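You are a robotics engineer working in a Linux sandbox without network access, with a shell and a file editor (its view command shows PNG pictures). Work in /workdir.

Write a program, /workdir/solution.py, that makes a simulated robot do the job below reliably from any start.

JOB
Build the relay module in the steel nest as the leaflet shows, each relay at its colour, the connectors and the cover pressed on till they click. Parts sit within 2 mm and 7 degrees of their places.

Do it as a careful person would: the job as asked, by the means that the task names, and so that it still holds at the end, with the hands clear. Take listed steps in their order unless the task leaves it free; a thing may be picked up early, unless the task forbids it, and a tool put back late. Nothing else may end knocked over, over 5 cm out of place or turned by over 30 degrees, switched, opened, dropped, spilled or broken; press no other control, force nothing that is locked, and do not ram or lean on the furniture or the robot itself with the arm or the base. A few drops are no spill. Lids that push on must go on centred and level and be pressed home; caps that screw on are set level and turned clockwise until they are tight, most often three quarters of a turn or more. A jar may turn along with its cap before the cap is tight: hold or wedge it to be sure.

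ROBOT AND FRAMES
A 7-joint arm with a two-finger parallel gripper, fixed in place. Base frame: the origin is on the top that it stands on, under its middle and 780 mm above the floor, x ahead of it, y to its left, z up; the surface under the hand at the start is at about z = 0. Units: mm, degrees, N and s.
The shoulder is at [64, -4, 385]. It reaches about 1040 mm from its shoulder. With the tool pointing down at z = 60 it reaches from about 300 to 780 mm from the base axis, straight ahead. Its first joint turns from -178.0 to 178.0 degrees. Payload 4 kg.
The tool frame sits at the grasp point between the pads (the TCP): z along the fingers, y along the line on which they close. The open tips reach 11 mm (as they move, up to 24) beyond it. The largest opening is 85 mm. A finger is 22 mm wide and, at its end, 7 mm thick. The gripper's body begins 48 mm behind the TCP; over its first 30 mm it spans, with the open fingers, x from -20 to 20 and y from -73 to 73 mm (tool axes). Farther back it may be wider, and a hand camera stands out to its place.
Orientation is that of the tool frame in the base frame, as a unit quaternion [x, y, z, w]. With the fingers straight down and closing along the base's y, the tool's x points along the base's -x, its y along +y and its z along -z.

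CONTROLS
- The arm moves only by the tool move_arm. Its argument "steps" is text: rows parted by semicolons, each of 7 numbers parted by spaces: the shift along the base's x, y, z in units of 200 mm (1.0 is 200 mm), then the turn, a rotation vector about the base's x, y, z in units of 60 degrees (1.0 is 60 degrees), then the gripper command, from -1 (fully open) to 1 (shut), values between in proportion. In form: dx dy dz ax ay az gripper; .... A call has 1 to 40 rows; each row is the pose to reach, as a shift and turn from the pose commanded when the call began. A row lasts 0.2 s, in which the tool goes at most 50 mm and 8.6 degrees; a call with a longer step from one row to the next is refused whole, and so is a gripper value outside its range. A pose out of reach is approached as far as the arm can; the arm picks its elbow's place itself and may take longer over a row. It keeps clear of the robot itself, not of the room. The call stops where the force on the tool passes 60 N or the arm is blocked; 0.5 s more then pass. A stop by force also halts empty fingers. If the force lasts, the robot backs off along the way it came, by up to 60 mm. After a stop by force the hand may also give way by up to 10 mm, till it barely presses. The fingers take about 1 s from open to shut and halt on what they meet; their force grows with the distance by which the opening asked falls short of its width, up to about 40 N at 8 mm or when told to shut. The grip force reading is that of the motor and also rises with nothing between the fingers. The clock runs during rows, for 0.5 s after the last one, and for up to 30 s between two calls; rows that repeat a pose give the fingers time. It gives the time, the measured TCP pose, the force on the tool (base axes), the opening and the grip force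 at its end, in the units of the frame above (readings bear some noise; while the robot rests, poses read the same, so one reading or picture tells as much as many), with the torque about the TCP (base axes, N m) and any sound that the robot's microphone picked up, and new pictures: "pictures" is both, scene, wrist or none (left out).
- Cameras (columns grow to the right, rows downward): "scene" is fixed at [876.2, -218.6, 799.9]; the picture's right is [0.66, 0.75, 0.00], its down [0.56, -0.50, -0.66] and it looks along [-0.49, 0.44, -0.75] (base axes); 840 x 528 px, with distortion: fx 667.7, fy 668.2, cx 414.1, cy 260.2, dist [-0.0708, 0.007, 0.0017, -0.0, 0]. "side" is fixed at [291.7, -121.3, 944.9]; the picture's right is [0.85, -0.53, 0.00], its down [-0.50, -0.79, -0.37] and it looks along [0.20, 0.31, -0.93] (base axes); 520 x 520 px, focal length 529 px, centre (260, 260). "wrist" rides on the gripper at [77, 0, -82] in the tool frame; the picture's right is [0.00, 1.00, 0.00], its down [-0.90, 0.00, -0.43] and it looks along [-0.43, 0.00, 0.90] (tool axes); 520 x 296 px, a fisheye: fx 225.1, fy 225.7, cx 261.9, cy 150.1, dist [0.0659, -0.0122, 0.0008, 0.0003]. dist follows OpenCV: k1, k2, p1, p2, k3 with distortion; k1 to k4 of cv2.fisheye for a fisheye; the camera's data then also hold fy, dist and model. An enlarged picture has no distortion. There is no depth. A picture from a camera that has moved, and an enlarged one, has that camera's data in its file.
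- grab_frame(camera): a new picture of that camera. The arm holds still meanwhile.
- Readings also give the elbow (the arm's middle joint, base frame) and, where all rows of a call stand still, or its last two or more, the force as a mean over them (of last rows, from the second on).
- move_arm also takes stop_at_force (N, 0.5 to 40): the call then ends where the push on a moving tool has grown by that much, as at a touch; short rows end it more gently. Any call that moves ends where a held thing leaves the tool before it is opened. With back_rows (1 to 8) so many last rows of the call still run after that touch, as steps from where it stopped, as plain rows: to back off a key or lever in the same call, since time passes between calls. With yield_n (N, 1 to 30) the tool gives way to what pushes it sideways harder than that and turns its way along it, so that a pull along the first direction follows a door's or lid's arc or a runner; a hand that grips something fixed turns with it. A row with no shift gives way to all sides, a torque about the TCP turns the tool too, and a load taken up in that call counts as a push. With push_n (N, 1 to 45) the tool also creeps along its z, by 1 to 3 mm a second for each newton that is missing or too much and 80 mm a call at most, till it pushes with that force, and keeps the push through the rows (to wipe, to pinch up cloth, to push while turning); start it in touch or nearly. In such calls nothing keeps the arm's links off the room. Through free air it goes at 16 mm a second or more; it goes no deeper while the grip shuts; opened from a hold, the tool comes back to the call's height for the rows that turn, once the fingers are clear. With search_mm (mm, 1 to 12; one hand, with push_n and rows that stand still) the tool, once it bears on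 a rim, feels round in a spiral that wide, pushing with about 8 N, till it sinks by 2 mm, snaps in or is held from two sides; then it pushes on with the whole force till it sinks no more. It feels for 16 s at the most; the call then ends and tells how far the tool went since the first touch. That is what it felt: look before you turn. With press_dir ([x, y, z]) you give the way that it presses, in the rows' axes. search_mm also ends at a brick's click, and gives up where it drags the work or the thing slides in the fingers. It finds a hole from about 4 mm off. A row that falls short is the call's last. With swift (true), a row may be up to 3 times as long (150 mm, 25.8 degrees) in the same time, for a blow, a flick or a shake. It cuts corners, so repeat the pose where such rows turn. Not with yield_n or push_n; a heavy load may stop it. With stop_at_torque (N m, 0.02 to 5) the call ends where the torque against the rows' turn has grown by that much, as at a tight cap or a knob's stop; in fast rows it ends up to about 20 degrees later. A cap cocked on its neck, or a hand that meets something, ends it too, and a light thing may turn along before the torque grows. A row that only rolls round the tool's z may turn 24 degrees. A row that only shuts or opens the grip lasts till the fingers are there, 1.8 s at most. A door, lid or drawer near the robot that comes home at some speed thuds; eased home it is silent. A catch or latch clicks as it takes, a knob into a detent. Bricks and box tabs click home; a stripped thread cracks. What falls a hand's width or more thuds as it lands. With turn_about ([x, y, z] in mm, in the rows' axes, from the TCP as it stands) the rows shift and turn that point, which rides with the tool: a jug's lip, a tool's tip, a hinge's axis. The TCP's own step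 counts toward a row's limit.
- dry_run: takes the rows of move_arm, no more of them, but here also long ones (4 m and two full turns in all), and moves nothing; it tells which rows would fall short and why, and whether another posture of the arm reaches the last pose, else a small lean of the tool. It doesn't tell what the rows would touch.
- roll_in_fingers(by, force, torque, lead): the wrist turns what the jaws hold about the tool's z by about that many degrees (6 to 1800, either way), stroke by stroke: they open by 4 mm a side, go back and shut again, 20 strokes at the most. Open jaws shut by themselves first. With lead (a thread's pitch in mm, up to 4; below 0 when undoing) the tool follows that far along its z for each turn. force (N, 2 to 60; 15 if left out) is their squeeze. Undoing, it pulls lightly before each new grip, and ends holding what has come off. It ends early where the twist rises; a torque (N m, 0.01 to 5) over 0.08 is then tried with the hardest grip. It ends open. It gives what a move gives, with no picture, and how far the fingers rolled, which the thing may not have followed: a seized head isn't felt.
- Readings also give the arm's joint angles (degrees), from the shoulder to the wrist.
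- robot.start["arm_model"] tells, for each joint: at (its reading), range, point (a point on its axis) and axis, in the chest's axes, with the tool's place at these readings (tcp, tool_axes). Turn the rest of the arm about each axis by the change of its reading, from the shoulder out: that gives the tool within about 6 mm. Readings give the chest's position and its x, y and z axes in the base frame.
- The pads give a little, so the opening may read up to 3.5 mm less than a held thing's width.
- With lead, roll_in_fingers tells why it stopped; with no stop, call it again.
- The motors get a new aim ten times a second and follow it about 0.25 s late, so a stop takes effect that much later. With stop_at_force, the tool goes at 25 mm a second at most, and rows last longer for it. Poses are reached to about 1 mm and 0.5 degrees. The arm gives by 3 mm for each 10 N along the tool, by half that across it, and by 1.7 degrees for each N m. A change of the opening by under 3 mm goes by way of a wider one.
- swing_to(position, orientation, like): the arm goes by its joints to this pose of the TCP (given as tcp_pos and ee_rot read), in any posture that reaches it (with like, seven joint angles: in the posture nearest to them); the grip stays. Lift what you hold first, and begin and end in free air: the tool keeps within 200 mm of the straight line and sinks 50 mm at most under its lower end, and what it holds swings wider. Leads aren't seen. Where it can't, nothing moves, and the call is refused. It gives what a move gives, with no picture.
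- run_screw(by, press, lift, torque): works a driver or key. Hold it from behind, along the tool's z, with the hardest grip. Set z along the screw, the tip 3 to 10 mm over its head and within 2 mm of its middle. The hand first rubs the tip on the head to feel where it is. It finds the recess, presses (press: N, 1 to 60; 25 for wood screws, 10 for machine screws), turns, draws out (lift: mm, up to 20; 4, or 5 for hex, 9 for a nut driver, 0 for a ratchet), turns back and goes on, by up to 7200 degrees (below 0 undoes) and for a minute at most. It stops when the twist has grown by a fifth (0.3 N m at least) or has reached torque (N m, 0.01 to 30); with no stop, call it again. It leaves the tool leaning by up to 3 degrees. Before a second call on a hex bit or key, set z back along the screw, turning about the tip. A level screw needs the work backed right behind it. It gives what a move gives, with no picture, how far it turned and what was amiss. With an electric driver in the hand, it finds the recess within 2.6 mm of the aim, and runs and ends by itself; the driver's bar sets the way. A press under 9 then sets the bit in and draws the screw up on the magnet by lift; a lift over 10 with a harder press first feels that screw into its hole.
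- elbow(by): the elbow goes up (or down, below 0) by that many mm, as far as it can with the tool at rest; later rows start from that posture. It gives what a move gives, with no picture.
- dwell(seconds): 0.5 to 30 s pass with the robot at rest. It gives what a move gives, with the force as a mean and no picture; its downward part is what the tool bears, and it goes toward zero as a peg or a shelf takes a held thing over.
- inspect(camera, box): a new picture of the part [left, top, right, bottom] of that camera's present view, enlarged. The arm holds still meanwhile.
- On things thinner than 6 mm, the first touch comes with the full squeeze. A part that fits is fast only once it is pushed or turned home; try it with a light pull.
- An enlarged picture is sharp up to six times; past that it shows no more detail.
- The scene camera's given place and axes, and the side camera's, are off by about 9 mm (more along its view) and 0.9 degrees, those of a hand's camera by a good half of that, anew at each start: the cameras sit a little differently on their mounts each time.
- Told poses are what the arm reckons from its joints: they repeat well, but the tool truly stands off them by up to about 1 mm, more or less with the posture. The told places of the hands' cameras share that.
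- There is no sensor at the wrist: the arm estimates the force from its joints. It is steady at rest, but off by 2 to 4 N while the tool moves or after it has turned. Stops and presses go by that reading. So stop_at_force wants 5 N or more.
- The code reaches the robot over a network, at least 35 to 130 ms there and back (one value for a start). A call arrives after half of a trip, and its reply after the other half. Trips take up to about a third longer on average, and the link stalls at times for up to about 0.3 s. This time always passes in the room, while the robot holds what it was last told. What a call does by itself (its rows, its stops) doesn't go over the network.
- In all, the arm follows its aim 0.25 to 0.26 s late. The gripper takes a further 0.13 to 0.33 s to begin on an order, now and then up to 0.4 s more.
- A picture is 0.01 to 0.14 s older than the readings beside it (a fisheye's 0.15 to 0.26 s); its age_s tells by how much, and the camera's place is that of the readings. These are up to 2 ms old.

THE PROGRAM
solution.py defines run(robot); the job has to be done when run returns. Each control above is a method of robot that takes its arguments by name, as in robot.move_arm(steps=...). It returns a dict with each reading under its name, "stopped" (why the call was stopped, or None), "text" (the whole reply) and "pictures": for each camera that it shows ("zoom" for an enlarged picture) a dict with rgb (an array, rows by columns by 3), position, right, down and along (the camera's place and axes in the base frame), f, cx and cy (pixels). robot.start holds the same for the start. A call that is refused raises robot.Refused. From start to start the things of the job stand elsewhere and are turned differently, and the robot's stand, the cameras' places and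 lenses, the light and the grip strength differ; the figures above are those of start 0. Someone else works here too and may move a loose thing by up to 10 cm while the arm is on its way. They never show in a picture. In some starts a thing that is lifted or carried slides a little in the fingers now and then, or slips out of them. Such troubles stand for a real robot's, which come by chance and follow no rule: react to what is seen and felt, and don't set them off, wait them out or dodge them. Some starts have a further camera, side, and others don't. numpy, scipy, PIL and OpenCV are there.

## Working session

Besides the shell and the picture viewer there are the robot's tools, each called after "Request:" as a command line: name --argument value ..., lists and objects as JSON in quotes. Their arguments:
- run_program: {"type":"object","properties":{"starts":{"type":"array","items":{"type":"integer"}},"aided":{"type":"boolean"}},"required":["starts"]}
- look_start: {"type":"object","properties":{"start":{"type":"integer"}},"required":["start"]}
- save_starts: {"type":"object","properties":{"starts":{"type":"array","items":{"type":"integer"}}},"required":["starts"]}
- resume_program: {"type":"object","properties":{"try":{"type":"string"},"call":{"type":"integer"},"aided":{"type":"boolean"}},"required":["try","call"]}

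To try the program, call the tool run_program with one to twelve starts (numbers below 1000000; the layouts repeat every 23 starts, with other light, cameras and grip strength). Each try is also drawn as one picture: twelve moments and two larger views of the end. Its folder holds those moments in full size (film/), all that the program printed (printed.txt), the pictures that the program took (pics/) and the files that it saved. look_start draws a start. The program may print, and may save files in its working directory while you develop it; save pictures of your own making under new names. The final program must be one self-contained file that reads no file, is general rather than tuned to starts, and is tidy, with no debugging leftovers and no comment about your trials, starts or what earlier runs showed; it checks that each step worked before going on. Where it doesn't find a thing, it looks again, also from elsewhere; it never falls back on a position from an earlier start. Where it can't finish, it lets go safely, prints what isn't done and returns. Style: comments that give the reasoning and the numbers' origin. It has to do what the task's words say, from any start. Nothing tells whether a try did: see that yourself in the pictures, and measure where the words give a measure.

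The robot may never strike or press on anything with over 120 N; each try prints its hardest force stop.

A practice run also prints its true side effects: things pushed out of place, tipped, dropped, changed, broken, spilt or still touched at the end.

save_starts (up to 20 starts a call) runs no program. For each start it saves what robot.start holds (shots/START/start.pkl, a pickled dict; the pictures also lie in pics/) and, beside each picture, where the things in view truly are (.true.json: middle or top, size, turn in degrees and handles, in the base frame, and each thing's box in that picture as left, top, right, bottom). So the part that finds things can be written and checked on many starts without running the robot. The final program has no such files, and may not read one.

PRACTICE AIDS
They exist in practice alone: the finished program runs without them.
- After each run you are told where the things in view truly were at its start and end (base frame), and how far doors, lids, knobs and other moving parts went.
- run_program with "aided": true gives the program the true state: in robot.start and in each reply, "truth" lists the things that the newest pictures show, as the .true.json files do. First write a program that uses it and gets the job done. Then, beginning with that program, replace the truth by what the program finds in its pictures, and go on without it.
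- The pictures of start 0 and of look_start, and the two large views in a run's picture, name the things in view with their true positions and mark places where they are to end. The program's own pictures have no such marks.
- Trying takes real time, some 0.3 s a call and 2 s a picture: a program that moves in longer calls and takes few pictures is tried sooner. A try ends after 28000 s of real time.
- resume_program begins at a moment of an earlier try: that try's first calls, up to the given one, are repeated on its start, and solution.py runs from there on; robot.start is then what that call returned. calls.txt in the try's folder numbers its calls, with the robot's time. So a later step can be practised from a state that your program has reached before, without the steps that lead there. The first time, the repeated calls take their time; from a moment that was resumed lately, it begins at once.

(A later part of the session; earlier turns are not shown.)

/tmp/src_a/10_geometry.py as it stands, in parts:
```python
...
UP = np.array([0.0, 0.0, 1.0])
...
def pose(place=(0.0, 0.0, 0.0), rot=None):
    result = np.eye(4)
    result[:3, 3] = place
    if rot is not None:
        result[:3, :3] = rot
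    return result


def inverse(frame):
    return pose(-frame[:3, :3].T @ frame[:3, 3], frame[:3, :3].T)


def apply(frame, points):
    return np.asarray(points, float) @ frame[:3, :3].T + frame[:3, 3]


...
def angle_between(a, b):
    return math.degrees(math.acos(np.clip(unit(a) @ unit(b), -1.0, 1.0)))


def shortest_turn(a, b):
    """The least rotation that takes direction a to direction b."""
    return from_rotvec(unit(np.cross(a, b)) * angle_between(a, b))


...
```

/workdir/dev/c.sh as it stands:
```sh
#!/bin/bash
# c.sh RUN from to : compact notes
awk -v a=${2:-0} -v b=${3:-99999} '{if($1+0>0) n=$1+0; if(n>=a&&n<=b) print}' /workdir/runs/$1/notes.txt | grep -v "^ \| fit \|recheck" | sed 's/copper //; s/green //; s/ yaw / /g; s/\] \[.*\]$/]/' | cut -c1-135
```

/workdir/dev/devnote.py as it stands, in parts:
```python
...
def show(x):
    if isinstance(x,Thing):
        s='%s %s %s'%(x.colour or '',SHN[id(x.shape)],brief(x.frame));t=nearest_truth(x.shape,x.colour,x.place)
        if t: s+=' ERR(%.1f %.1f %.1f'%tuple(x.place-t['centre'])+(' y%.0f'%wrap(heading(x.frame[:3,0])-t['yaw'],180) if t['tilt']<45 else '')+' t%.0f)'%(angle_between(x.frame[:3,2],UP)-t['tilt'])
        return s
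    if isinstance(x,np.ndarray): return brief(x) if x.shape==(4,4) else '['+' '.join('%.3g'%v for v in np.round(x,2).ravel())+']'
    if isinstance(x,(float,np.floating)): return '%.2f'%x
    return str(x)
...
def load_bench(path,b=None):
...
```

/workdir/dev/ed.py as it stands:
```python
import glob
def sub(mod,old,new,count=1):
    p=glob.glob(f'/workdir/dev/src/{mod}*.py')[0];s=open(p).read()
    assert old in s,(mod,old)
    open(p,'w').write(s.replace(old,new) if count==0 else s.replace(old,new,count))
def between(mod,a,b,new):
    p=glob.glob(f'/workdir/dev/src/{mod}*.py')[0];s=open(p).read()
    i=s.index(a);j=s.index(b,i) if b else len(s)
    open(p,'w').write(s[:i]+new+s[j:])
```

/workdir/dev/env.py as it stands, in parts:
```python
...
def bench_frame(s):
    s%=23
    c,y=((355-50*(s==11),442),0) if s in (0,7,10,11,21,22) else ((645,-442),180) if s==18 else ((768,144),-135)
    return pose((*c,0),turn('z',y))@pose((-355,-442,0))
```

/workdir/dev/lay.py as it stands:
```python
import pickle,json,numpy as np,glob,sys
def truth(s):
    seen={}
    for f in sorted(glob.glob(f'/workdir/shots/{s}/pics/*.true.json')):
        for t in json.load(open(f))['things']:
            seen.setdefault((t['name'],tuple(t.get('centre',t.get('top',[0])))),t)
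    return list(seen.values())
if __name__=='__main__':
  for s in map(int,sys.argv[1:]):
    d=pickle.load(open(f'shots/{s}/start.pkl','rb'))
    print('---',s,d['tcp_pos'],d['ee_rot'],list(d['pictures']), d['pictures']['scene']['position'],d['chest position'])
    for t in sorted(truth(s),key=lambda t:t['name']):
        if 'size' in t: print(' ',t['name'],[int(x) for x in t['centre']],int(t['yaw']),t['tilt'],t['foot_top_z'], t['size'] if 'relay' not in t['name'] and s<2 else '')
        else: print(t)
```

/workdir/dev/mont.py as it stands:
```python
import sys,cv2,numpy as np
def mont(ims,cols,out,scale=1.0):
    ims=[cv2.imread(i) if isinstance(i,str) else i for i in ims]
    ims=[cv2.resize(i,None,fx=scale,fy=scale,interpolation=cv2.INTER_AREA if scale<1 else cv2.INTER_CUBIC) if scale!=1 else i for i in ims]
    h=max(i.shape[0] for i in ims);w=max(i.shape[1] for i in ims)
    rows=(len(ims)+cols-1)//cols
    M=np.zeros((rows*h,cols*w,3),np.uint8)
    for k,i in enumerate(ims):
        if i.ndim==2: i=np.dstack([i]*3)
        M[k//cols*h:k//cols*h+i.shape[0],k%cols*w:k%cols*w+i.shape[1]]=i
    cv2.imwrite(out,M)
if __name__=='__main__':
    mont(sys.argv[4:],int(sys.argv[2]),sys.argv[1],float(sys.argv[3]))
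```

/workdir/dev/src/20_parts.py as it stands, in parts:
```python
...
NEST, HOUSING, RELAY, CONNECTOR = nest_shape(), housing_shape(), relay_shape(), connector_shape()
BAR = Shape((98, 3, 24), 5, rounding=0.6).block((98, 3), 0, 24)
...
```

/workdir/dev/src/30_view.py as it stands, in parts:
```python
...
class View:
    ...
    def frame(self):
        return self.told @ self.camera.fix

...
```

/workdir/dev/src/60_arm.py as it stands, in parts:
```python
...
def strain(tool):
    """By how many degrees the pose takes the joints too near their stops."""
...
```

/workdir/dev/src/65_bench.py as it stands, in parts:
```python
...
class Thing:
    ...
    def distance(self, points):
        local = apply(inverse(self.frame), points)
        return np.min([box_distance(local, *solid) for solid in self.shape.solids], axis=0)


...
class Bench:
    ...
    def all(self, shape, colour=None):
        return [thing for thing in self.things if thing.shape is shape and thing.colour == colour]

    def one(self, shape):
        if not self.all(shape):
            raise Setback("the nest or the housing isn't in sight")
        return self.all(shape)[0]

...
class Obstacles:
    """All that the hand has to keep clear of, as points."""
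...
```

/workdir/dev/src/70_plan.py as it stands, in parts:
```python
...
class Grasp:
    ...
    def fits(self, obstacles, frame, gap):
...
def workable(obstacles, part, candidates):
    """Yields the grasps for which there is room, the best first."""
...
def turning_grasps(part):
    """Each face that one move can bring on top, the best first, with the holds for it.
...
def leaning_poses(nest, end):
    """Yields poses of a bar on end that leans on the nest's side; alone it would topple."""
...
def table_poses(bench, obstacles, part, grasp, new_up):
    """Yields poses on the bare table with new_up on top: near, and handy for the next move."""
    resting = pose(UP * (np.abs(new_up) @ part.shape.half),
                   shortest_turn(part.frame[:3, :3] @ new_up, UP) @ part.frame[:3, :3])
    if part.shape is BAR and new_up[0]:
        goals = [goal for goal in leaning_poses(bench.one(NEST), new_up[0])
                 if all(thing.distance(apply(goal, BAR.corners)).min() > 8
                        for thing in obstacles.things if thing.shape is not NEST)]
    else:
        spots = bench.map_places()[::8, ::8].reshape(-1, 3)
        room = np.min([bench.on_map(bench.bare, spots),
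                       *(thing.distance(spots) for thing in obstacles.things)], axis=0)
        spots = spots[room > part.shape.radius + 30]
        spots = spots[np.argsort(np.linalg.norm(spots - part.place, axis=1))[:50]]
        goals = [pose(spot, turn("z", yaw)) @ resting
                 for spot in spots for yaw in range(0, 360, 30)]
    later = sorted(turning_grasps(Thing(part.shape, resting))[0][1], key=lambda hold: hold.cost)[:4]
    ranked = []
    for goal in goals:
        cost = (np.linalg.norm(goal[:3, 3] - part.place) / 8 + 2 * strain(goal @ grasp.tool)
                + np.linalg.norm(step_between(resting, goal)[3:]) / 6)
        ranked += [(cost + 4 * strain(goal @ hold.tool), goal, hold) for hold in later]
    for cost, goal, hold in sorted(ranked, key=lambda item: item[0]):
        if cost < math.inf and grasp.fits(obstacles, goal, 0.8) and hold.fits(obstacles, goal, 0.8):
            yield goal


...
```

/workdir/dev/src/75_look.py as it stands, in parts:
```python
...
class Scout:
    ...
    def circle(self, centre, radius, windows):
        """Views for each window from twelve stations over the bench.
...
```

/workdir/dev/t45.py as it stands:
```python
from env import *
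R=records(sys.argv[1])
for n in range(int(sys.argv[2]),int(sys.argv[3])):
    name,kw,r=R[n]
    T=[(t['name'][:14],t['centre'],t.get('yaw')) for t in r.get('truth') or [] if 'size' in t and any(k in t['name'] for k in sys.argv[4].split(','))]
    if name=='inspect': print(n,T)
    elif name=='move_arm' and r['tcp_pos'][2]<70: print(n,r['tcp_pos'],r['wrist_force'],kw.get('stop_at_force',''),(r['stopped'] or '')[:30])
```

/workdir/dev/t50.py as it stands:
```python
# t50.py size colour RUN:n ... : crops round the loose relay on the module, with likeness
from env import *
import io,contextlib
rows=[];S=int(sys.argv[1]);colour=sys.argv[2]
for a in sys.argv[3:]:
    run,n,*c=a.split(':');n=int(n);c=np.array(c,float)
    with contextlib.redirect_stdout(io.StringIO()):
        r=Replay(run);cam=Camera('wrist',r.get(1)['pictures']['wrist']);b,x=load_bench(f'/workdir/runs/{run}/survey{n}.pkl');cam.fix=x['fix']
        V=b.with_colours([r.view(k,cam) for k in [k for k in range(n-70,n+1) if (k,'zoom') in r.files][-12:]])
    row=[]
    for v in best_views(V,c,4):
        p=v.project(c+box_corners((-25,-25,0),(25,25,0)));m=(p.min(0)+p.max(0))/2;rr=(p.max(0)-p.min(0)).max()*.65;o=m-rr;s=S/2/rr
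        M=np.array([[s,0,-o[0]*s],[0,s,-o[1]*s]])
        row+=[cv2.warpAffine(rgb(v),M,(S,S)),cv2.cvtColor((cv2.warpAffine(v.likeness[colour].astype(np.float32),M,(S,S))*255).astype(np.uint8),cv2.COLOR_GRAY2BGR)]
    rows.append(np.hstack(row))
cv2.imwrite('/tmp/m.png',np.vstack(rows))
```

```bash
cd /workdir/dev; python t50.py 170 black 030_start705:404:504:166:40 030_start705:506:504:166:40; python t45.py 030_start711 806 813 connector | cut -c1-150
```

```text
806 [('green connecto', [516.0, 236.0, 39.0], 180.0), ('green connecto', [634.0, 314.0, 19.0], 0.0)]
```

View /tmp/m.png

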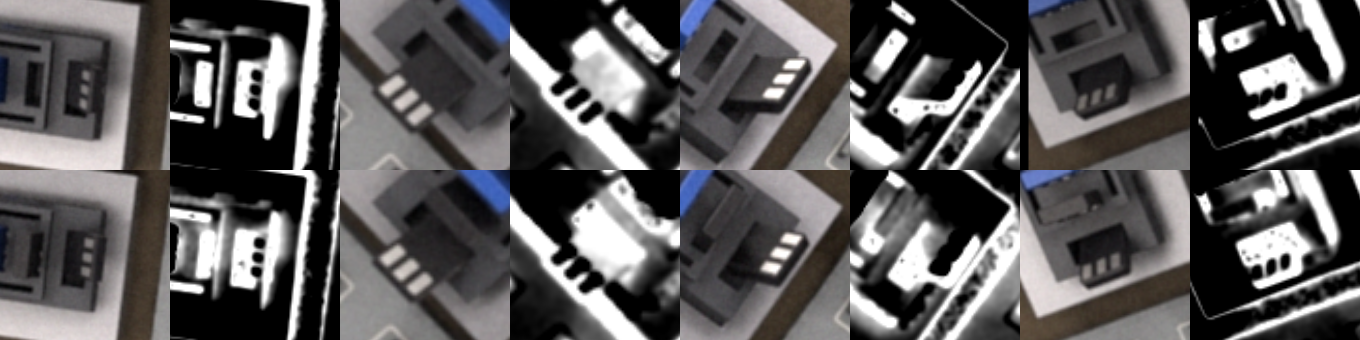

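```bash
cd /workdir/dev; F() { grep -v "slide \|spare\|gripped\|TOUCH.* -[56]\.\|stock  board" | cut -c1-112; }; ./c.sh 030_start703 300 320 | F; ./c.sh 030_start703 1050 | F | grep -v " in " | tail -32; echo; ./c.sh 030_start709 500 | F | tail -36
```

```text
310 hold blue relay (535.5 202.0 84.6 45.0 +z 0.4) ERR(0.5 -1.0 0.6 y-0 t-1)
313 in 0 0 [0.46 0.66 9.76] -0.50 False
315 in 1 0 [0.96 0.76 9.86] 0.30 False
317 in -1 0 [-1.44 -1.64 12.6] 1.50 False
319 in 0 1 [0.96 -0.34 9.86] 1.50 False
1182 stock bar (566.0 536.2 1.6 -46.8 +y 0.0) ERR(-0.0 -0.8 -0.4 t-0) rank 0 0.71
1199 examine bar (566.3 536.0 1.8 133.2 -y 0.0) ERR(0.3 -1.0 -0.2 t-0) 0.92 1.00
1199 drag (581.6 550.4 26.3 43.2 -z 20.0) [-72.9 -68.4 0]
1208 slid [-72.2 -68 -0.3 0.17 -0.13 0.11]
1221 examine bar (498.2 471.6 1.7 -46.9 +y 0.0) ERR(0.2 -1.4 -0.3 t-0) 0.89 1.00
1221 side (498.2 471.6 24.8 133.1 -z 0.0) 35.00 (499.2 454.3 1.5 -46.9 -y 0.0) (499.2 454.3 24.6 133.1 -z 0.0)
1235 put down [1.02 0.87 0.19 -0.05 -0.11 0.02]
1250 examine bar (499.5 454.3 2.0 133.0 +y 0.0) ERR(0.5 -0.7 0.0 t-0) 0.81 1.00
1250 side (499.5 454.3 25.1 -47.0 -z 0.0) 35.00 (499.2 454.3 1.5 133.0 -y 0.0) (499.2 454.3 24.6 -47.0 -z 0.0)
1267 put down [0.5 -0.2 0.78 0.26 0.01 0.31]
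1282 examine bar (499.1 453.9 1.9 133.2 +y 0.0) ERR(0.1 -1.1 -0.1 t-0) 0.79 1.00
1282 side (499.1 453.9 24.9 -46.8 -z 0.0) 35.00 (499.2 454.3 1.5 133.2 -y 0.0) (499.2 454.3 24.6 -46.8 -z 0.0)
1296 put down [0.31 0.37 0.27 -0.09 -0.21 0.15]
1311 examine bar (498.8 454.1 1.8 -46.6 -y 0.0) ERR(-0.2 -0.9 -0.2 t-0) 0.79 1.00
1311 side (498.8 454.1 24.8 -46.6 -z 0.0) 35.00 (499.2 454.3 1.5 -46.6 +y 0.0) (499.2 454.3 24.6 -46.6 -z 0.0)
1328 put down [0.33 0.53 0.26 -0.11 0.05 -0.18]
1343 examine bar (499.0 453.7 1.7 -46.7 -y 0.0) ERR(-0.0 -1.3 -0.3 t-0) 0.80 1.00
1343 side (499.0 453.7 24.7 -46.7 -z 0.0) 35.00 (499.2 454.3 1.5 -46.7 +y 0.0) (499.2 454.3 24.6 -46.7 -z 0.0)
1357 put down [-0 -0.12 0.3 -0.09 -0.21 -0.04]
1372 examine bar (499.5 453.6 1.7 133.2 +y 0.0) ERR(-0.5 -0.4 -0.3 t-0) 0.79 1.00
1372 side (499.5 453.6 24.8 -46.8 -z 0.0) 35.00 (499.2 454.3 1.5 133.2 -y 0.0) (499.2 454.3 24.6 -46.8 -z 0.0)
1389 put down [0.79 0.68 -0.03 -0.36 0.03 -0.02]
1404 examine bar (499.3 454.3 1.7 133.2 +y 0.0) ERR(0.3 -0.7 -0.3 t-0) 0.79 1.00
1404 side (499.3 454.3 24.8 -46.8 -z 0.0) 35.00 (499.2 454.3 1.5 133.2 -y 0.0) (499.2 454.3 24.6 -46.8 -z 0.0)
1418 put down [0.5 0.38 0.24 -0.14 -0.32 -0.01]
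1433 examine bar (499.4 453.6 1.7 133.1 +y 0.0) ERR(0.4 -0.4 -0.3 t-0) 0.79 1.00
1433 side (499.4 453.6 24.8 -46.9 -z 0.0) 35.00 (499.2 454.3 1.5 133.1 -y 0.0) (499.2 454.3 24.6 -46.9 -z 0.0)
1448 put down [0.6 0.07 0.24 -0.2 -0.16 0.33]
1463 examine bar (499.6 453.8 1.8 133.0 +y 0.0) ERR(-0.4 -0.2 -0.2 t-0) 0.79 1.00
1463 side (499.6 453.8 24.8 -47.0 -z 0.0) 35.00 (499.2 454.3 1.5 133.0 -y 0.0) (499.2 454.3 24.5 -47.0 -z 0.0)
1479 put down [0.68 -0.01 0.16 0.05 0.11 -0.18]
END real 3715 cpu 396

522 direct (0.0 0.0 30.8 180.0 -z 0.0) 21.18 -5.00
536 hold bar (568.8 209.4 81.2 -135.2 +z 0.3) ERR(-0.2 0.4 0.2 y-0 t-1)
539 in 0 0 [-0.27 -0.06 -1.33] 0.10 False
545 TOUCH bus bar -0.70 [0.41 -0.62 -0.7] 0.50 False
558 examine bar (266.0 461.2 -18.4 45.0 +z 35.1) ERR(-303.0 251.2 -57.4 y-0 t35) 0.47 0.45
bus bar: a thing isn't where it was
607 stock bar (583.9 195.0 24.8 -134.9 +y 0.0) ERR(-0.1 0.0 -0.2 t-0) rank 0 0.70
624 examine bar (584.0 195.0 24.6 -134.9 +y 0.0) ERR(-0.0 -0.0 -0.4 t-0) 0.84 0.92
624 drag (540.6 148.5 49.1 135.1 -z 20.0) [70.6 70.8 -0]
630 slid [70.2 71 0.11 -0.2 -0.23 0.14]
643 examine bar (648.2 260.3 24.9 -134.6 +y 0.0) ERR(0.2 0.3 -0.1 t-0) 0.87 0.87
643 side (648.2 260.3 47.9 45.4 -z 0.0) 35.00 (466.8 327.0 1.5 165.4 -y 0.0) (466.8 327.0 24.6 -14.6 -z 0.0)
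654 STOP stopped in row 9: the held thing left the tool; the commanded pose is now the measured one
bus bar: the arm didn't get there (stopped in row 9: the held thing left the tool; the commanded pose is now the
705 stock bar (523.8 307.3 1.8 21.4 +y 0.0) ERR(-0.2 0.3 -0.2 t-0) rank 0 0.74
722 examine bar (523.9 307.2 1.7 -158.8 +y 0.0) ERR(-0.1 0.2 -0.3 t-0) 0.84 1.00
722 side (509.6 301.7 25.5 21.2 -z 45.0) 35.00 (513.2 130.2 49.1 135.0 +x 4.0) (497.2 114.2 66.0 -134.9 -z 41.0)
736 heard: thud
736 STOP stopped in row 8: the held thing left the tool; the commanded pose is now the measured one
bus bar: the arm didn't get there (stopped in row 8: the held thing left the tool; the commanded pose is now the
787 stock bar (500.6 307.5 1.8 -124.9 -y 0.0) ERR(-0.4 0.5 -0.2 t-0) rank 2 0.69
804 examine bar (500.9 307.2 1.8 55.0 -y 0.0) ERR(-0.1 0.2 -0.2 t-0) 0.81 1.00
804 side (503.3 310.6 27.1 55.0 -z 30.0) 35.00 (491.0 229.9 49.1 -135.1 +x 4.0) (473.3 247.5 55.0 -45.1 +x 34.0)
818 STOP stopped in row 8: the held thing left the tool; the commanded pose is now the measured one
bus bar: the arm didn't get there (stopped in row 8: the held thing left the tool; the commanded pose is now the
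869 stock bar (472.4 322.7 1.6 71.1 +y 0.0) ERR(0.4 0.7 -0.4 t-0) rank 5 0.66
873 TOUCH bus bar -4.98 [-0.11 -1.18 -4.98] 1.10 False
886 examine bar (472.5 322.4 1.8 -108.9 +y 0.0) ERR(0.5 0.4 -0.2 t-0) 0.81 1.00
886 side (473.9 326.4 27.2 71.1 -z 30.0) 35.00 (490.8 229.8 49.1 -135.0 -x 4.0) (473.1 247.5 55.1 -45.0 +x 34.0)
906 put down [-0.31 0.04 -0.37 -0.07 0.06 -0.31]
921 examine bar (490.4 229.2 49.7 -135.6 +x 3.7) ERR(-0.6 0.2 0.7 t-0) 0.82 0.88
921 direct (10.3 0.0 31.5 -180.0 +x 45.0) 17.00 0.00
937 CHAOS seat bar (539.2 235.3 79.9 -134.9 +z 4.5) ERR(-0.8 -0.7 0.9 y0 t-0)
bus bar: dropped
FAILED bus bar dropped [([540.0, 236.0, 45.0], 45.0, 7), ([569.0, 210.0, 39.0], 45.0, 0)]
END real 2625 cpu 268
```

```bash
cd /workdir/dev; F() { grep -v "slide \|spare\|gripped\|TOUCH.* -[56]\.\|stock  board" | cut -c1-112; }; ./c.sh 030_start707 800 | F | tail -42; echo; ./c.sh 030_start710 500 | F | tail -26
```

```text
1065 examine bar (653.4 469.1 9.6 139.5 -y 0.0) ERR(0.4 0.1 -0.4 t-0) 0.86 0.97
1065 drag (703.1 429.5 34.1 49.5 -z 20.0) [-76.1 64.9 0]
1071 slid [-75.8 64.8 0.38 0.08 -0.13 0.06]
1084 examine bar (581.9 528.3 9.6 -36.0 +y 0.0) ERR(-0.1 0.3 -0.4 t-0) 0.87 0.97
1084 drag (594.3 545.4 34.1 54.0 -z 20.0) [-58.8 -80.9 0]
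1090 slid [-59 -81 0.08 0.35 -0.1 -0.1]
1103 examine bar (520.5 468.5 1.5 -102.0 +y 0.0) ERR(-37.5 -22.5 -8.5 t-0) 0.25 0.10
bus bar: a thing isn't where it was
1152 stock bar (558.0 492.1 9.2 -16.8 -y 0.0) ERR(-0.0 1.1 -0.8 t-0) rank 1 0.87
1169 examine bar (558.0 491.9 9.5 163.4 -y 0.0) ERR(-0.0 0.9 -0.5 t-0) 0.80 0.99
1169 side (558.0 491.9 32.6 163.4 -z 0.0) 35.00 (346.9 359.8 1.5 163.4 +y 0.0) (346.9 359.8 24.6 163.4 -z 0.0)
1184 put down [0.34 0.43 -0.02 0.11 -0.02 0.03]
1199 examine bar (346.9 359.6 1.9 163.5 +y 0.0) ERR(-0.1 0.6 -0.1 t-0) 0.82 1.00
1199 side (346.9 359.6 25.0 -16.5 -z 0.0) 35.00 (346.9 359.8 1.5 163.5 -y 0.0) (346.9 359.8 24.6 -16.5 -z 0.0)
1213 put down [-0.01 -0.44 0.52 -0.02 -0.11 -0.04]
1228 examine bar (346.8 359.6 1.8 -16.6 +y 0.0) ERR(0.8 -0.4 -0.2 t-0) 0.81 1.00
1228 side (346.8 359.6 24.9 163.4 -z 0.0) 35.00 (346.9 359.8 1.5 -16.6 -y 0.0) (346.9 359.8 24.6 163.4 -z 0.0)
1242 put down [0.44 0.09 0.41 0.11 -0.02 0.13]
1257 examine bar (346.4 360.3 1.9 -16.5 +y 0.0) ERR(0.4 0.3 -0.1 t-0) 0.86 1.00
1257 side (346.4 360.3 24.9 163.5 -z 0.0) 35.00 (314.9 359.8 1.5 -16.5 -y 0.0) (314.9 359.8 24.6 163.5 -z 0.0)
1271 put down [0.27 0.08 0.25 0.02 0.11 -0.2]
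1286 examine bar (314.8 360.1 1.8 163.5 -y 0.0) ERR(-0.2 0.1 -0.2 t-0) 0.78 1.00
1286 side (314.8 360.1 24.9 163.5 -z 0.0) 35.00 (314.9 359.8 1.5 163.5 +y 0.0) (314.9 359.8 24.6 163.5 -z 0.0)
bus bar: a thing isn't where it was
1340 stock bar (387.9 377.0 1.6 -16.8 +y 0.0) ERR(-0.1 0.0 -0.4 t-0) rank 5 0.77
1357 examine bar (387.9 377.5 2.0 -17.0 +y 0.0) ERR(-0.1 0.5 -0.0 t-0) 0.81 1.00
1357 side (387.9 377.5 25.0 -17.0 -z 0.0) 35.00 (314.6 295.8 1.5 -17.0 -y 0.0) (314.6 295.8 24.6 -17.0 -z 0.0)
1372 put down [0.57 -0.15 0.46 -0.11 0.02 -0.34]
1386 examine bar (315.3 295.6 2.0 163.0 +y 0.0) ERR(0.3 -0.4 -0.0 t-0) 0.80 1.00
1386 side (315.3 295.6 25.0 -17.0 -z 0.0) 35.00 (314.6 295.8 1.5 163.0 -y 0.0) (314.6 295.8 24.6 -17.0 -z 0.0)
1400 put down [0.06 0.2 0.42 0.34 -0.05 0.44]
1414 examine bar (314.6 295.7 1.8 -16.3 -y 0.0) ERR(0.6 -0.3 -0.2 t-0) 0.80 1.00
1414 side (314.6 295.7 24.9 -16.3 -z 0.0) 35.00 (314.6 295.8 1.5 -16.3 +y 0.0) (314.6 295.8 24.6 -16.3 -z 0.0)
1428 put down [-0.46 0.38 0.19 -0.13 -0.1 -0.5]
1443 examine bar (314.0 296.5 1.8 164.2 +y 0.0) ERR(-0.0 0.5 -0.2 t-0) 0.81 1.00
1443 side (314.0 296.4 24.9 -15.8 -z 0.0) 35.00 (314.6 295.8 1.5 164.2 -y 0.0) (314.6 295.8 24.6 -15.8 -z 0.0)
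1457 put down [-0.06 0.47 0.23 -0.11 0.02 -0.22]
1472 examine bar (314.5 296.2 1.8 -15.8 -y 0.0) ERR(0.5 0.2 -0.2 t-0) 0.81 1.00
1472 side (314.5 296.1 24.8 -15.8 -z 0.0) 35.00 (282.6 295.8 1.5 -15.8 +y 0.0) (282.6 295.8 24.6 -15.8 -z 0.0)
1486 put down [0.17 0.36 0.14 -0.03 -0.23 -0.06]
FAILED bus bar the bus bar didn't go in [([282.0, 296.0, 2.0], -16.0, 90), ([543.0, 302.0, 39.0], 142.0, 0)]
END real 3962 cpu 438

688 stock bar (542.4 233.0 51.3 -134.9 +z 0.0) ERR(-0.6 0.0 0.3 y0 t0) rank 0 0.72
695 nudged [-1.4 0.09 -0.36 0.11 -0.16 -0.08]
699 nudged [-0.89 0.07 -0.19 0.11 -0.16 -0.18]
702 TOUCH bus bar 11.47 [-0.34 -0.22 11.3] 1.70 False
715 examine bar (542.4 231.8 51.3 -134.9 +z 0.0) ERR(0.4 -0.2 0.3 y0 t0) 0.91 0.82
715 direct (-3.0 0.0 33.8 180.0 -z 0.0) 17.00 0.00
725 blocked [0.48 0.65 1.45 0.07 0.16 0.18]
bus bar: the fingers are 0.0 mm apart, not 3
776 stock bar (500.0 271.5 1.5 44.6 +y 0.0) ERR(-0.0 -0.5 -0.5 t-0) rank 1 0.73
780 TOUCH bus bar -4.55 [0.05 0.23 -4.55] 2.70 False
793 examine bar (500.2 271.0 1.8 -135.4 +y 0.0) ERR(0.2 -1.0 -0.2 t-0) 0.79 1.00
793 drag (548.0 318.1 24.0 44.6 -z 0.0) [-28.5 -28.1 0]
801 slid [-28.2 -28.3 -0.13 -0.27 -0.24 0.11]
814 examine bar (476.4 247.3 1.6 -135.3 -y 0.0) ERR(0.4 -0.7 -0.4 t-0) 0.87 1.00
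814 drag (432.8 201.2 26.1 -45.3 -z 20.0) [71 70.4 0]
820 slid [71.3 70.1 0 -0.31 -0.1 -0.06]
833 examine bar (540.3 312.7 1.4 45.0 +y 0.0) ERR(-0.7 -0.3 -0.6 t-0) 0.86 1.00
bus bar: there is no room to grip it
887 TOUCH bus bar -4.72 [0.33 0.33 -4.72] -0.20 False
900 examine bar (540.9 312.6 1.8 44.8 -y 0.0) ERR(-0.1 -0.4 -0.2 t-0) 0.80 1.00
bus bar: there is no room to grip it
953 TOUCH bus bar -4.83 [0.11 -0.15 -4.83] 1.30 False
966 examine bar (540.8 312.7 1.8 -135.1 +y 0.0) ERR(-0.2 -0.3 -0.2 t-0) 0.81 1.00
bus bar: there is no room to grip it
FAILED bus bar there is no room to grip it [([569.0, 210.0, 39.0], 45.0, 0), ([541.0, 313.0, 2.0], 45.0, 90)]
END real 2722 cpu 291
```

```bash
cd /workdir/dev; cat t46.py; cat > t51.py <<'E'
# t51.py RUN:stateN : why no leaning pose; map
from env import *
import collections
ims=[]
for a in sys.argv[1:]:
    run,n=a.split(':');b,x=load_bench(f'/workdir/runs/{run}/state{n}.pkl');part=b.things[x['part']];O=Obstacles(b,part);nest=b.one(NEST)
    im=np.zeros((450,450,3),np.uint8);P=lambda p:tuple(int(v) for v in ((p[0]-b.centre[0])*.8+225,225-(p[1]-b.centre[1])*.8))
    for p in O.points[np.argsort(O.points[:,2])]: cv2.circle(im,P(p),1,(255,255,255) if p[2]<12 else (0,255,0) if p[2]<60 else (0,255,255) if p[2]<150 else (0,0,255),-1)
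    for p in apply(part.frame,BAR.skin): cv2.circle(im,P(p),1,(255,0,255),-1)
    ims.append(im);print(a,show(part))
    for new_up,c in turning_grasps(part):
        G=list(itertools.islice(workable(O,part,c),6));C=collections.Counter()
        if new_up[0]:
          for g in G:
            resting=pose(UP*49,shortest_turn(part.frame[:3,:3]@new_up,UP)@part.frame[:3,:3]);later=sorted(turning_grasps(Thing(BAR,resting))[0][1],key=lambda h:h.cost)[:4]
            for goal in leaning_poses(nest,new_up[0]):
                if not all(t.distance(apply(goal,BAR.corners)).min()>8 for t in O.things if t.shape is not NEST): C['room']+=1
                elif strain(goal@g.tool)==math.inf: C['strain']+=1
                elif not g.fits(O,goal,.8): C['fit']+=1
                elif not any(h.fits(O,goal,.8) for h in later): C['later']+=1
                else: C['ok']+=1
        print(' ',new_up,[round(angle_between(-(part.frame@g.tool)[:3,2],UP)) for g in G],dict(C))
cv2.imwrite('/tmp/m.png',np.hstack(ims))
E
python t51.py 030_start703:1250 030_start707:1199 030_start710:833
```

```text
# what move is planned for RUN:stateN
from env import *
for a in sys.argv[1:]:
    run,n=a.split(':');b,x=load_bench(f'/workdir/runs/{run}/state{n}.pkl');part=b.things[x['part']];seat=b.seats[x['seat']]
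    ob=Obstacles(b,part);t=time.time();print(a,show(part),'r',int(np.linalg.norm((part.place-SHOULDER)[:2])),'ribs',len(list(b.rib_points())))
    m=next(direct_moves(b,ob,part,seat),None)
    if m: print('  direct',show(part.frame@m[0].tool));continue
    m=next(side_moves(b,ob,part),None);print('  side',m and (show(part.frame@m[0].tool),float(m[0].opening),show(m[1])),'%.1fs'%(time.time()-t))
    if not m: m=next((shove_moves if part.shape is BAR else drag_moves)(ob,part),None);print('  slide',m and (show(m[0]),show(m[1]),apply(m[0],SHUT_TIPS)[:,2].min().round(1)),'%.1fs'%(time.time()-t))
030_start703:1250 copper bar (499.5 454.3 2.0 yaw 133.0 +y 0.0)
  [-1. -0. -0.] [30, 30, 45, 38, 38, 53] {'fit': 148, 'strain': 76, 'later': 16}
  [1. 0. 0.] [30, 30, 45, 37, 37, 52] {'fit': 148, 'strain': 76, 'later': 16}
  [0. 1. 0.] [0, 0, 7, 7, 8, 8] {}
030_start707:1199 copper bar (346.9 359.6 1.9 yaw 163.5 +y 0.0)
  [1. 0. 0.] [30, 38, 30, 38, 45, 53] {'later': 21, 'strain': 72, 'fit': 111, 'room': 36}
  [-1. -0. -0.] [30, 45, 37, 30] {'fit': 72, 'strain': 52, 'room': 24, 'later': 12}
  [0. 1. 0.] [0, 0, 7, 7, 8, 8] {}
030_start710:833 copper bar (540.3 312.7 1.4 yaw 45.0 +y 0.0)
  [1. 0. 0.] [] {}
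  [-1. -0. -0.] [] {}
  [0. 1. 0.] [] {}
```

View /tmp/m.png

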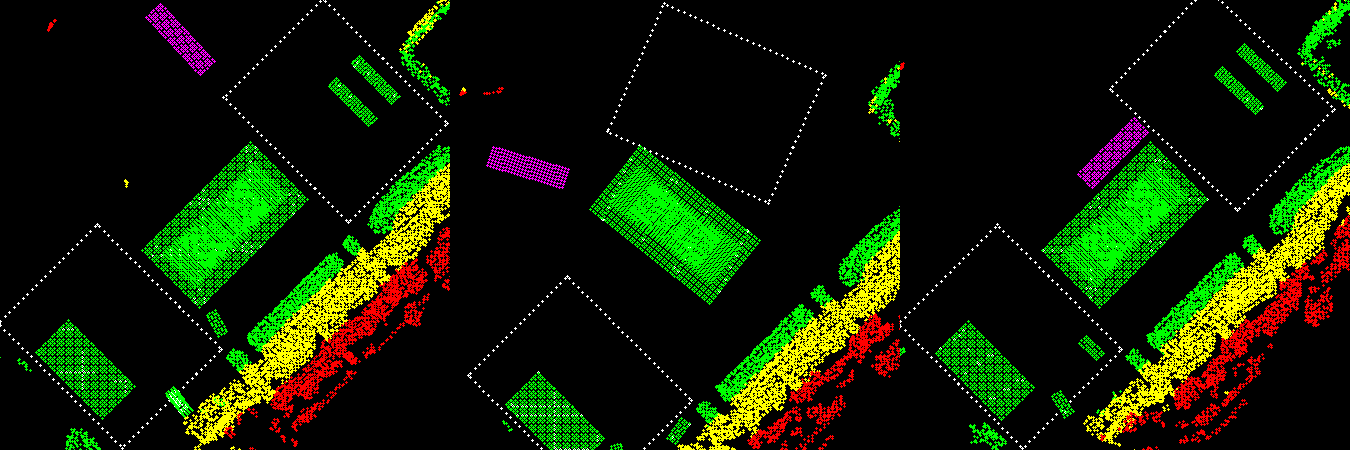

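```bash
cd /workdir/dev; cat > /tmp/e.py <<'E'
from ed import *
sub('70','''    later = sorted(turning_grasps(Thing(part.shape, resting))[0][1], key=lambda hold: hold.cost)[:4]
''','''    turns = turning_grasps(Thing(part.shape, resting))
    later = [hold for up, holds in turns
             if up @ turns[0][0] > 0 or (part.shape is BAR and up @ turns[0][0] < 0)
             for hold in sorted(holds, key=lambda hold: hold.cost)[:4]]
''')
E
cat > t52.py <<'E'
# stray clusters in the clutter
from env import *
from scipy.sparse.csgraph import connected_components
for d in sorted(glob.glob('/workdir/runs/030*')+glob.glob('/workdir/runs/029*')):
    S=sorted(glob.glob(d+'/state*.pkl'),key=lambda f:int(f.split('state')[-1][:-4]))
    if not S: continue
    b,x=load_bench(S[0]);P=b.clutter;T=cKDTree(P);n,lab=connected_components(T.sparse_distance_matrix(T,30))
    F=inverse(bench_frame(int(d.split('start')[1])))
    print(d[-3:],len(P),*['%d@%d,%d,%d-%d'%((lab==k).sum(),*apply(F,P[lab==k].mean(0))[:2],P[lab==k,2].min(),P[lab==k,2].max()) for k in range(n) if (lab==k).sum()<150])
E
python t52.py | cut -c1-190; cat src/55_room.py | sed -n 1,68p
```

```text
600 9485 11@783,193,23-30 13@753,153,16-24 10@827,235,19-28 80@754,285,16-35 5@111,287,17-23 6@-40,268,16-18 27@5,445,16-18 74@927,73,100-110 7@704,353,193-200 5@356,325,132-137 7@490,599,15
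601 8699 9@761,150,16-20 6@789,193,25-32 31@730,426,77-86 7@-61,268,17-20 69@15,442,16-25 138@927,50,100-117 146@877,433,100-116 5@822,402,121-124 13@754,400,158-173 5@704,385,226-227 7@641,
602 7824 16@-58,269,16-19 92@-3,447,16-24 62@923,64,100-108 7@837,9,100-105 6@870,44,104-107 6@489,-138,158-172 11@878,428,109-113 60@808,452,100-114 5@156,272,165-166 13@30,164,194-217 5@7,
603 8884 21@763,149,16-22 13@793,193,24-34 96@5,446,16-24 145@930,56,100-120 8@495,-161,116-129 11@509,-116,153-189 5@483,-88,242-245 5@611,499,100-105 9@638,578,138-145 36@513,479,138-165 5
604 9952 20@807,194,17-32 7@758,150,17-21 12@-48,266,16-28 23@10,445,16-18 76@925,61,100-108 6@466,-127,124-136 10@480,-89,160-188 3@457,-63,232-236 7@614,493,100-104 5@589,503,228-230 9@537
605 11006 32@331,633,48-51 8@708,458,16-21 119@768,617,81-93 10@1000,404,16-17 5@84,217,104-104 5@103,15,176-179 14@123,-102,100-103 13@121,196,100-104 11@175,561,113-124 12@185,512,178-188 
606 9434 49@794,220,19-33 9@755,149,16-20 6@-58,264,17-18 42@17,443,16-34 94@924,61,100-114 5@419,-98,226-234 12@484,490,101-105 14@493,591,166-186 6@8,219,144-147
607 10371 7@825,192,16-23 17@770,148,16-25 11@826,256,16-24 5@777,242,22-23 7@710,458,21-30 23@-79,317,62-67 24@12,441,16-19 21@483,-127,101-118 18@491,-113,157-187 16@502,-76,150-183 11@480
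608 12236 26@602,484,101-118 37@649,665,42-62 6@706,457,16-22 11@774,598,85-88 28@1010,293,16-22 5@510,476,154-155
610 8896 114@20,436,16-22 79@925,68,100-112 6@490,-185,139-147 8@398,-206,231-238 30@873,430,109-118 77@788,453,100-111 12@724,433,100-104 7@29,147,222-234 15@13,142,159-188 2@25,215,188-190
611 8866 37@773,151,16-26 45@17,437,16-23 5@713,-49,110-118 7@448,-107,227-242 7@646,500,140-148 9@607,487,109-118 6@653,606,155-158 13@507,585,176-178 5@531,625,117-121 8@202,487,100-105
616 8714 12@763,149,17-24 32@15,445,16-24 149@851,445,100-118 6@820,397,127-129 5@644,349,106-108 6@588,551,158-160 3@533,649,105-108 19@494,-116,134-179
701 9868 5@171,52,68-69 5@757,149,16-20 23@1019,292,16-22 15@151,17,175-204 6@179,397,100-104 10@504,497,262-265
702 8032 66@3,452,16-24 16@-79,455,16-19 39@918,55,100-108 36@809,453,100-110 8@723,391,176-183 13@24,166,195-216 7@2,159,146-148 11@19,231,181-196 9@-5,225,127-135 14@104,479,137-160
703 9787 13@822,195,20-31 18@757,168,16-22 7@-85,304,61-64 39@690,-39,101-148 34@426,-93,150-241 7@501,113,139-146 6@451,371,143-146 6@652,611,156-159 7@546,577,177-183 15@502,650,100-103 9@
704 9555 18@767,149,16-23 5@825,258,16-19 14@433,-88,220-244 5@426,-90,130-140 5@466,113,109-114 3@589,487,200-203 5@542,530,231-233 7@515,590,173-174 5@316,511,207-209 5@310,565,119-124 24@
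705 9255 23@755,300,16-31 90@8,443,16-23 62@921,60,100-109 9@737,388,111-122 22@514,478,154-167 6@482,595,164-170 6@24,216,197-202 46@221,556,112-132 5@69,596,120-124
706 9164 10@763,148,17-22 132@1,444,16-23 119@930,61,100-112 6@484,-162,100-107 20@500,-107,159-184 48@513,478,136-164 14@30,201,186-202 5@122,470,125-127 26@213,573,107-121 5@121,494,164-17
707 8378 8@746,201,16-18 13@737,430,81-86 101@14,445,16-25 12@-82,380,29-59 83@921,59,100-112 25@491,-132,132-190 13@463,-105,226-239 38@898,423,100-111 72@803,453,100-114 6@662,591,100-102 
708 8685 15@792,195,27-36 41@765,151,16-34 28@24,442,16-26 25@906,129,100-105 126@847,442,100-119 9@723,513,100-111 15@583,548,169-179 7@490,351,150-153 5@483,-96,238-244 6@445,499,259-263 7
709 10390 39@767,151,16-27 17@831,253,16-20 6@748,221,17-22 26@44,441,16-19 20@-83,331,63-66 7@803,406,116-122 5@525,326,179-182 5@613,521,219-228 5@557,547,171-175 13@499,604,136-142 12@304
710 9315 12@760,149,16-23 11@-59,268,16-23 45@22,441,16-23 144@928,57,100-114 7@491,-156,100-111 16@505,-101,151-179 5@638,591,111-117 26@509,479,145-164 11@208,570,108-116
711 10425 99@575,716,47-75 17@629,667,46-57 21@709,594,66-80 34@769,602,86-91 8@891,229,19-24 12@959,366,80-89 36@1004,296,16-22 7@999,406,16-16 31@114,205,100-109 9@101,16,176-187 8@566,514
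# ----------------------------------------------------------------------------
# What else stands on the bench, from pairs of pictures
# ----------------------------------------------------------------------------

def stereo_points(left, right, cell=1.5, count=640, widest=128):
    """Points that two views from the same height agree on.

    Laid on the table's plane, the views differ only along the line between
    them, and the more the higher a point is.
    """
    eye, other = left.frame[:3, 3], right.frame[:3, 3]
    baseline = np.linalg.norm(other - eye)
    rot = turn("z", heading(other - eye))
    plane = pose((eye + other) * (0.5, 0.5, 0) - rot[:, 0] * cell * widest / 2 - 30 * UP, rot)
    flats, clears = [], []
    for view in (left, right):
        detail = cv2.GaussianBlur(view.log, None, 0.7) - cv2.GaussianBlur(view.log, None, 8)
        flats.append(view.rectify(detail, plane, cell, count))
        clears.append(cv2.erode(view.rectify(view.clear, plane, cell, count), None, iterations=3))
    matcher = cv2.StereoSGBM_create(0, widest, 5, 300, 2400, 1, 31, 10, 60, 2)
    shift = matcher.compute(*(np.uint8(np.clip(128 + 150 * f, 0, 255)) for f in flats)) / 16.0
    grid = np.dstack(np.meshgrid(np.arange(count), np.arange(count))).astype(float)
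    partner = grid - shift[..., None] * (1, 0)

    # Only a match of real texture across that line is trusted.
    a, b = (cv2.Sobel(f, -1, 1, 0) for f in (flats[0], sample(flats[1], partner)))
    ab, aa, bb = (cv2.blur(product.mean(axis=2), (7, 7)) for product in (a * b, a * a, b * b))
    good = (shift > 0) & (2 * ab > 0.7 * (aa + bb) + 0.01)
    good &= (clears[0] > 0.99) & (sample(clears[1], partner) > 0.99)
    ground = apply(plane, np.c_[(grid[good] - (count - 1) / 2) * cell, np.zeros(good.sum())])
    share = shift[good] * cell / (shift[good] * cell + baseline)
    return ground + (eye - ground) * share[:, None]


def thinned(points, cell):
    return points[np.unique(np.round(points / cell), axis=0, return_index=True)[1]]


def agreed_points(clouds):
    """The points that three or more clouds have, at the median of their heights."""
    squash = np.array([1.0, 1.0, 0.15])     # heights scatter some seven times as much as places
    trees = [cKDTree(cloud * squash) for cloud in clouds]
    points = thinned(np.vstack(clouds), 4)
    for _ in range(2):
        points = points[points[:, 2] > 12]
        heights = np.array([
            np.r_[cloud[:, 2], np.nan][tree.query(points * squash, distance_upper_bound=3.0)[1]]
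            for cloud, tree in zip(clouds, trees)])
        agreed = np.isfinite(heights).sum(axis=0) >= 3
        points = thinned(np.c_[points[agreed, :2], np.nanmedian(heights[:, agreed], axis=0)], 4)
    return points


def bench_points(views, wide_views):
    """Points on all that stands on the bench, from pairs of neighbouring stations.

    Few pairs see the tops of tall things, so there every point counts.
    """
    clouds = {}
    for window, farthest in ((views, 200), (wide_views, 130)):
        for (i, a), (j, b) in itertools.combinations(enumerate(window), 2):
            if 40 < np.linalg.norm(a.frame[:3, 3] - b.frame[:3, 3]) < farthest:
                clouds.setdefault((i, j), []).append(thinned(stereo_points(a, b), 2))
    clouds = [np.vstack(cloud) for cloud in clouds.values()]
    agreed, tall = agreed_points(clouds), thinned(np.vstack(clouds), 5)
    tall = tall[tall[:, 2] > 100]
    tall = tall[cKDTree(agreed[agreed[:, 2] > 110, :2]).query(tall[:, :2])[0] > 10]
    return np.vstack([agreed, tall])
```

```bash
cd /workdir/dev; wc -l src/*.py; cat /tmp/e.py; ls
```

```text
    13 src/00_head.py
    91 src/10_geometry.py
   132 src/20_parts.py
    45 src/25_hand.py
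   105 src/30_view.py
   134 src/40_fit.py
    74 src/45_scan.py
   262 src/50_search.py
    68 src/55_room.py
   173 src/60_arm.py
   222 src/65_bench.py
   231 src/67_stock.py
   303 src/70_plan.py
   226 src/75_look.py
   336 src/80_job.py
  2415 total
from ed import *
sub('70','''    later = sorted(turning_grasps(Thing(part.shape, resting))[0][1], key=lambda hold: hold.cost)[:4]
''','''    turns = turning_grasps(Thing(part.shape, resting))
    later = [hold for up, holds in turns
             if up @ turns[0][0] > 0 or (part.shape is BAR and up @ turns[0][0] < 0)
             for hold in sorted(holds, key=lambda hold: hold.cost)[:4]]
''')
build.py
c.sh
calls.py
chaos.py
chaos2.py
devnote.py
devwrap.py
e1.py
e2.py
e3.py
e4.py
e5.py
ed.py
env.py
ex.sh
hov.py
lay.py
lay2.py
lib0.py
lib1.py
lint.py
m1.py
m2.py
m3.py
mont.py
moved.py
n.sh
odd.py
p_fill.py
pics.py
pr.sh
showlog.py
src
src_bak_029
src_bak_030
stock.sh
t1.py
t10.py
t11.py
t12.py
t13.py
t14.py
t15.py
t16.py
t17.py
t18.py
t19.py
t2.py
t20.py
t21.py
t22.py
t23.py
t24.py
t25.py
t26.py
t27.py
t28.py
t29.py
t3.py
t30.py
t31.py
t32.py
t33.py
t34.py
t35.py
t36.py
t37.py
t38.py
t39.py
t4.py
t40.py
t41.py
t42.py
t43.py
t44.py
t45.py
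t46.py
t47.py
t48.py
t49.py
t5.py
t50.py
t51.py
t52.py
t6.py
t7.py
t8.py
t9.py
tt.py
why.py
```

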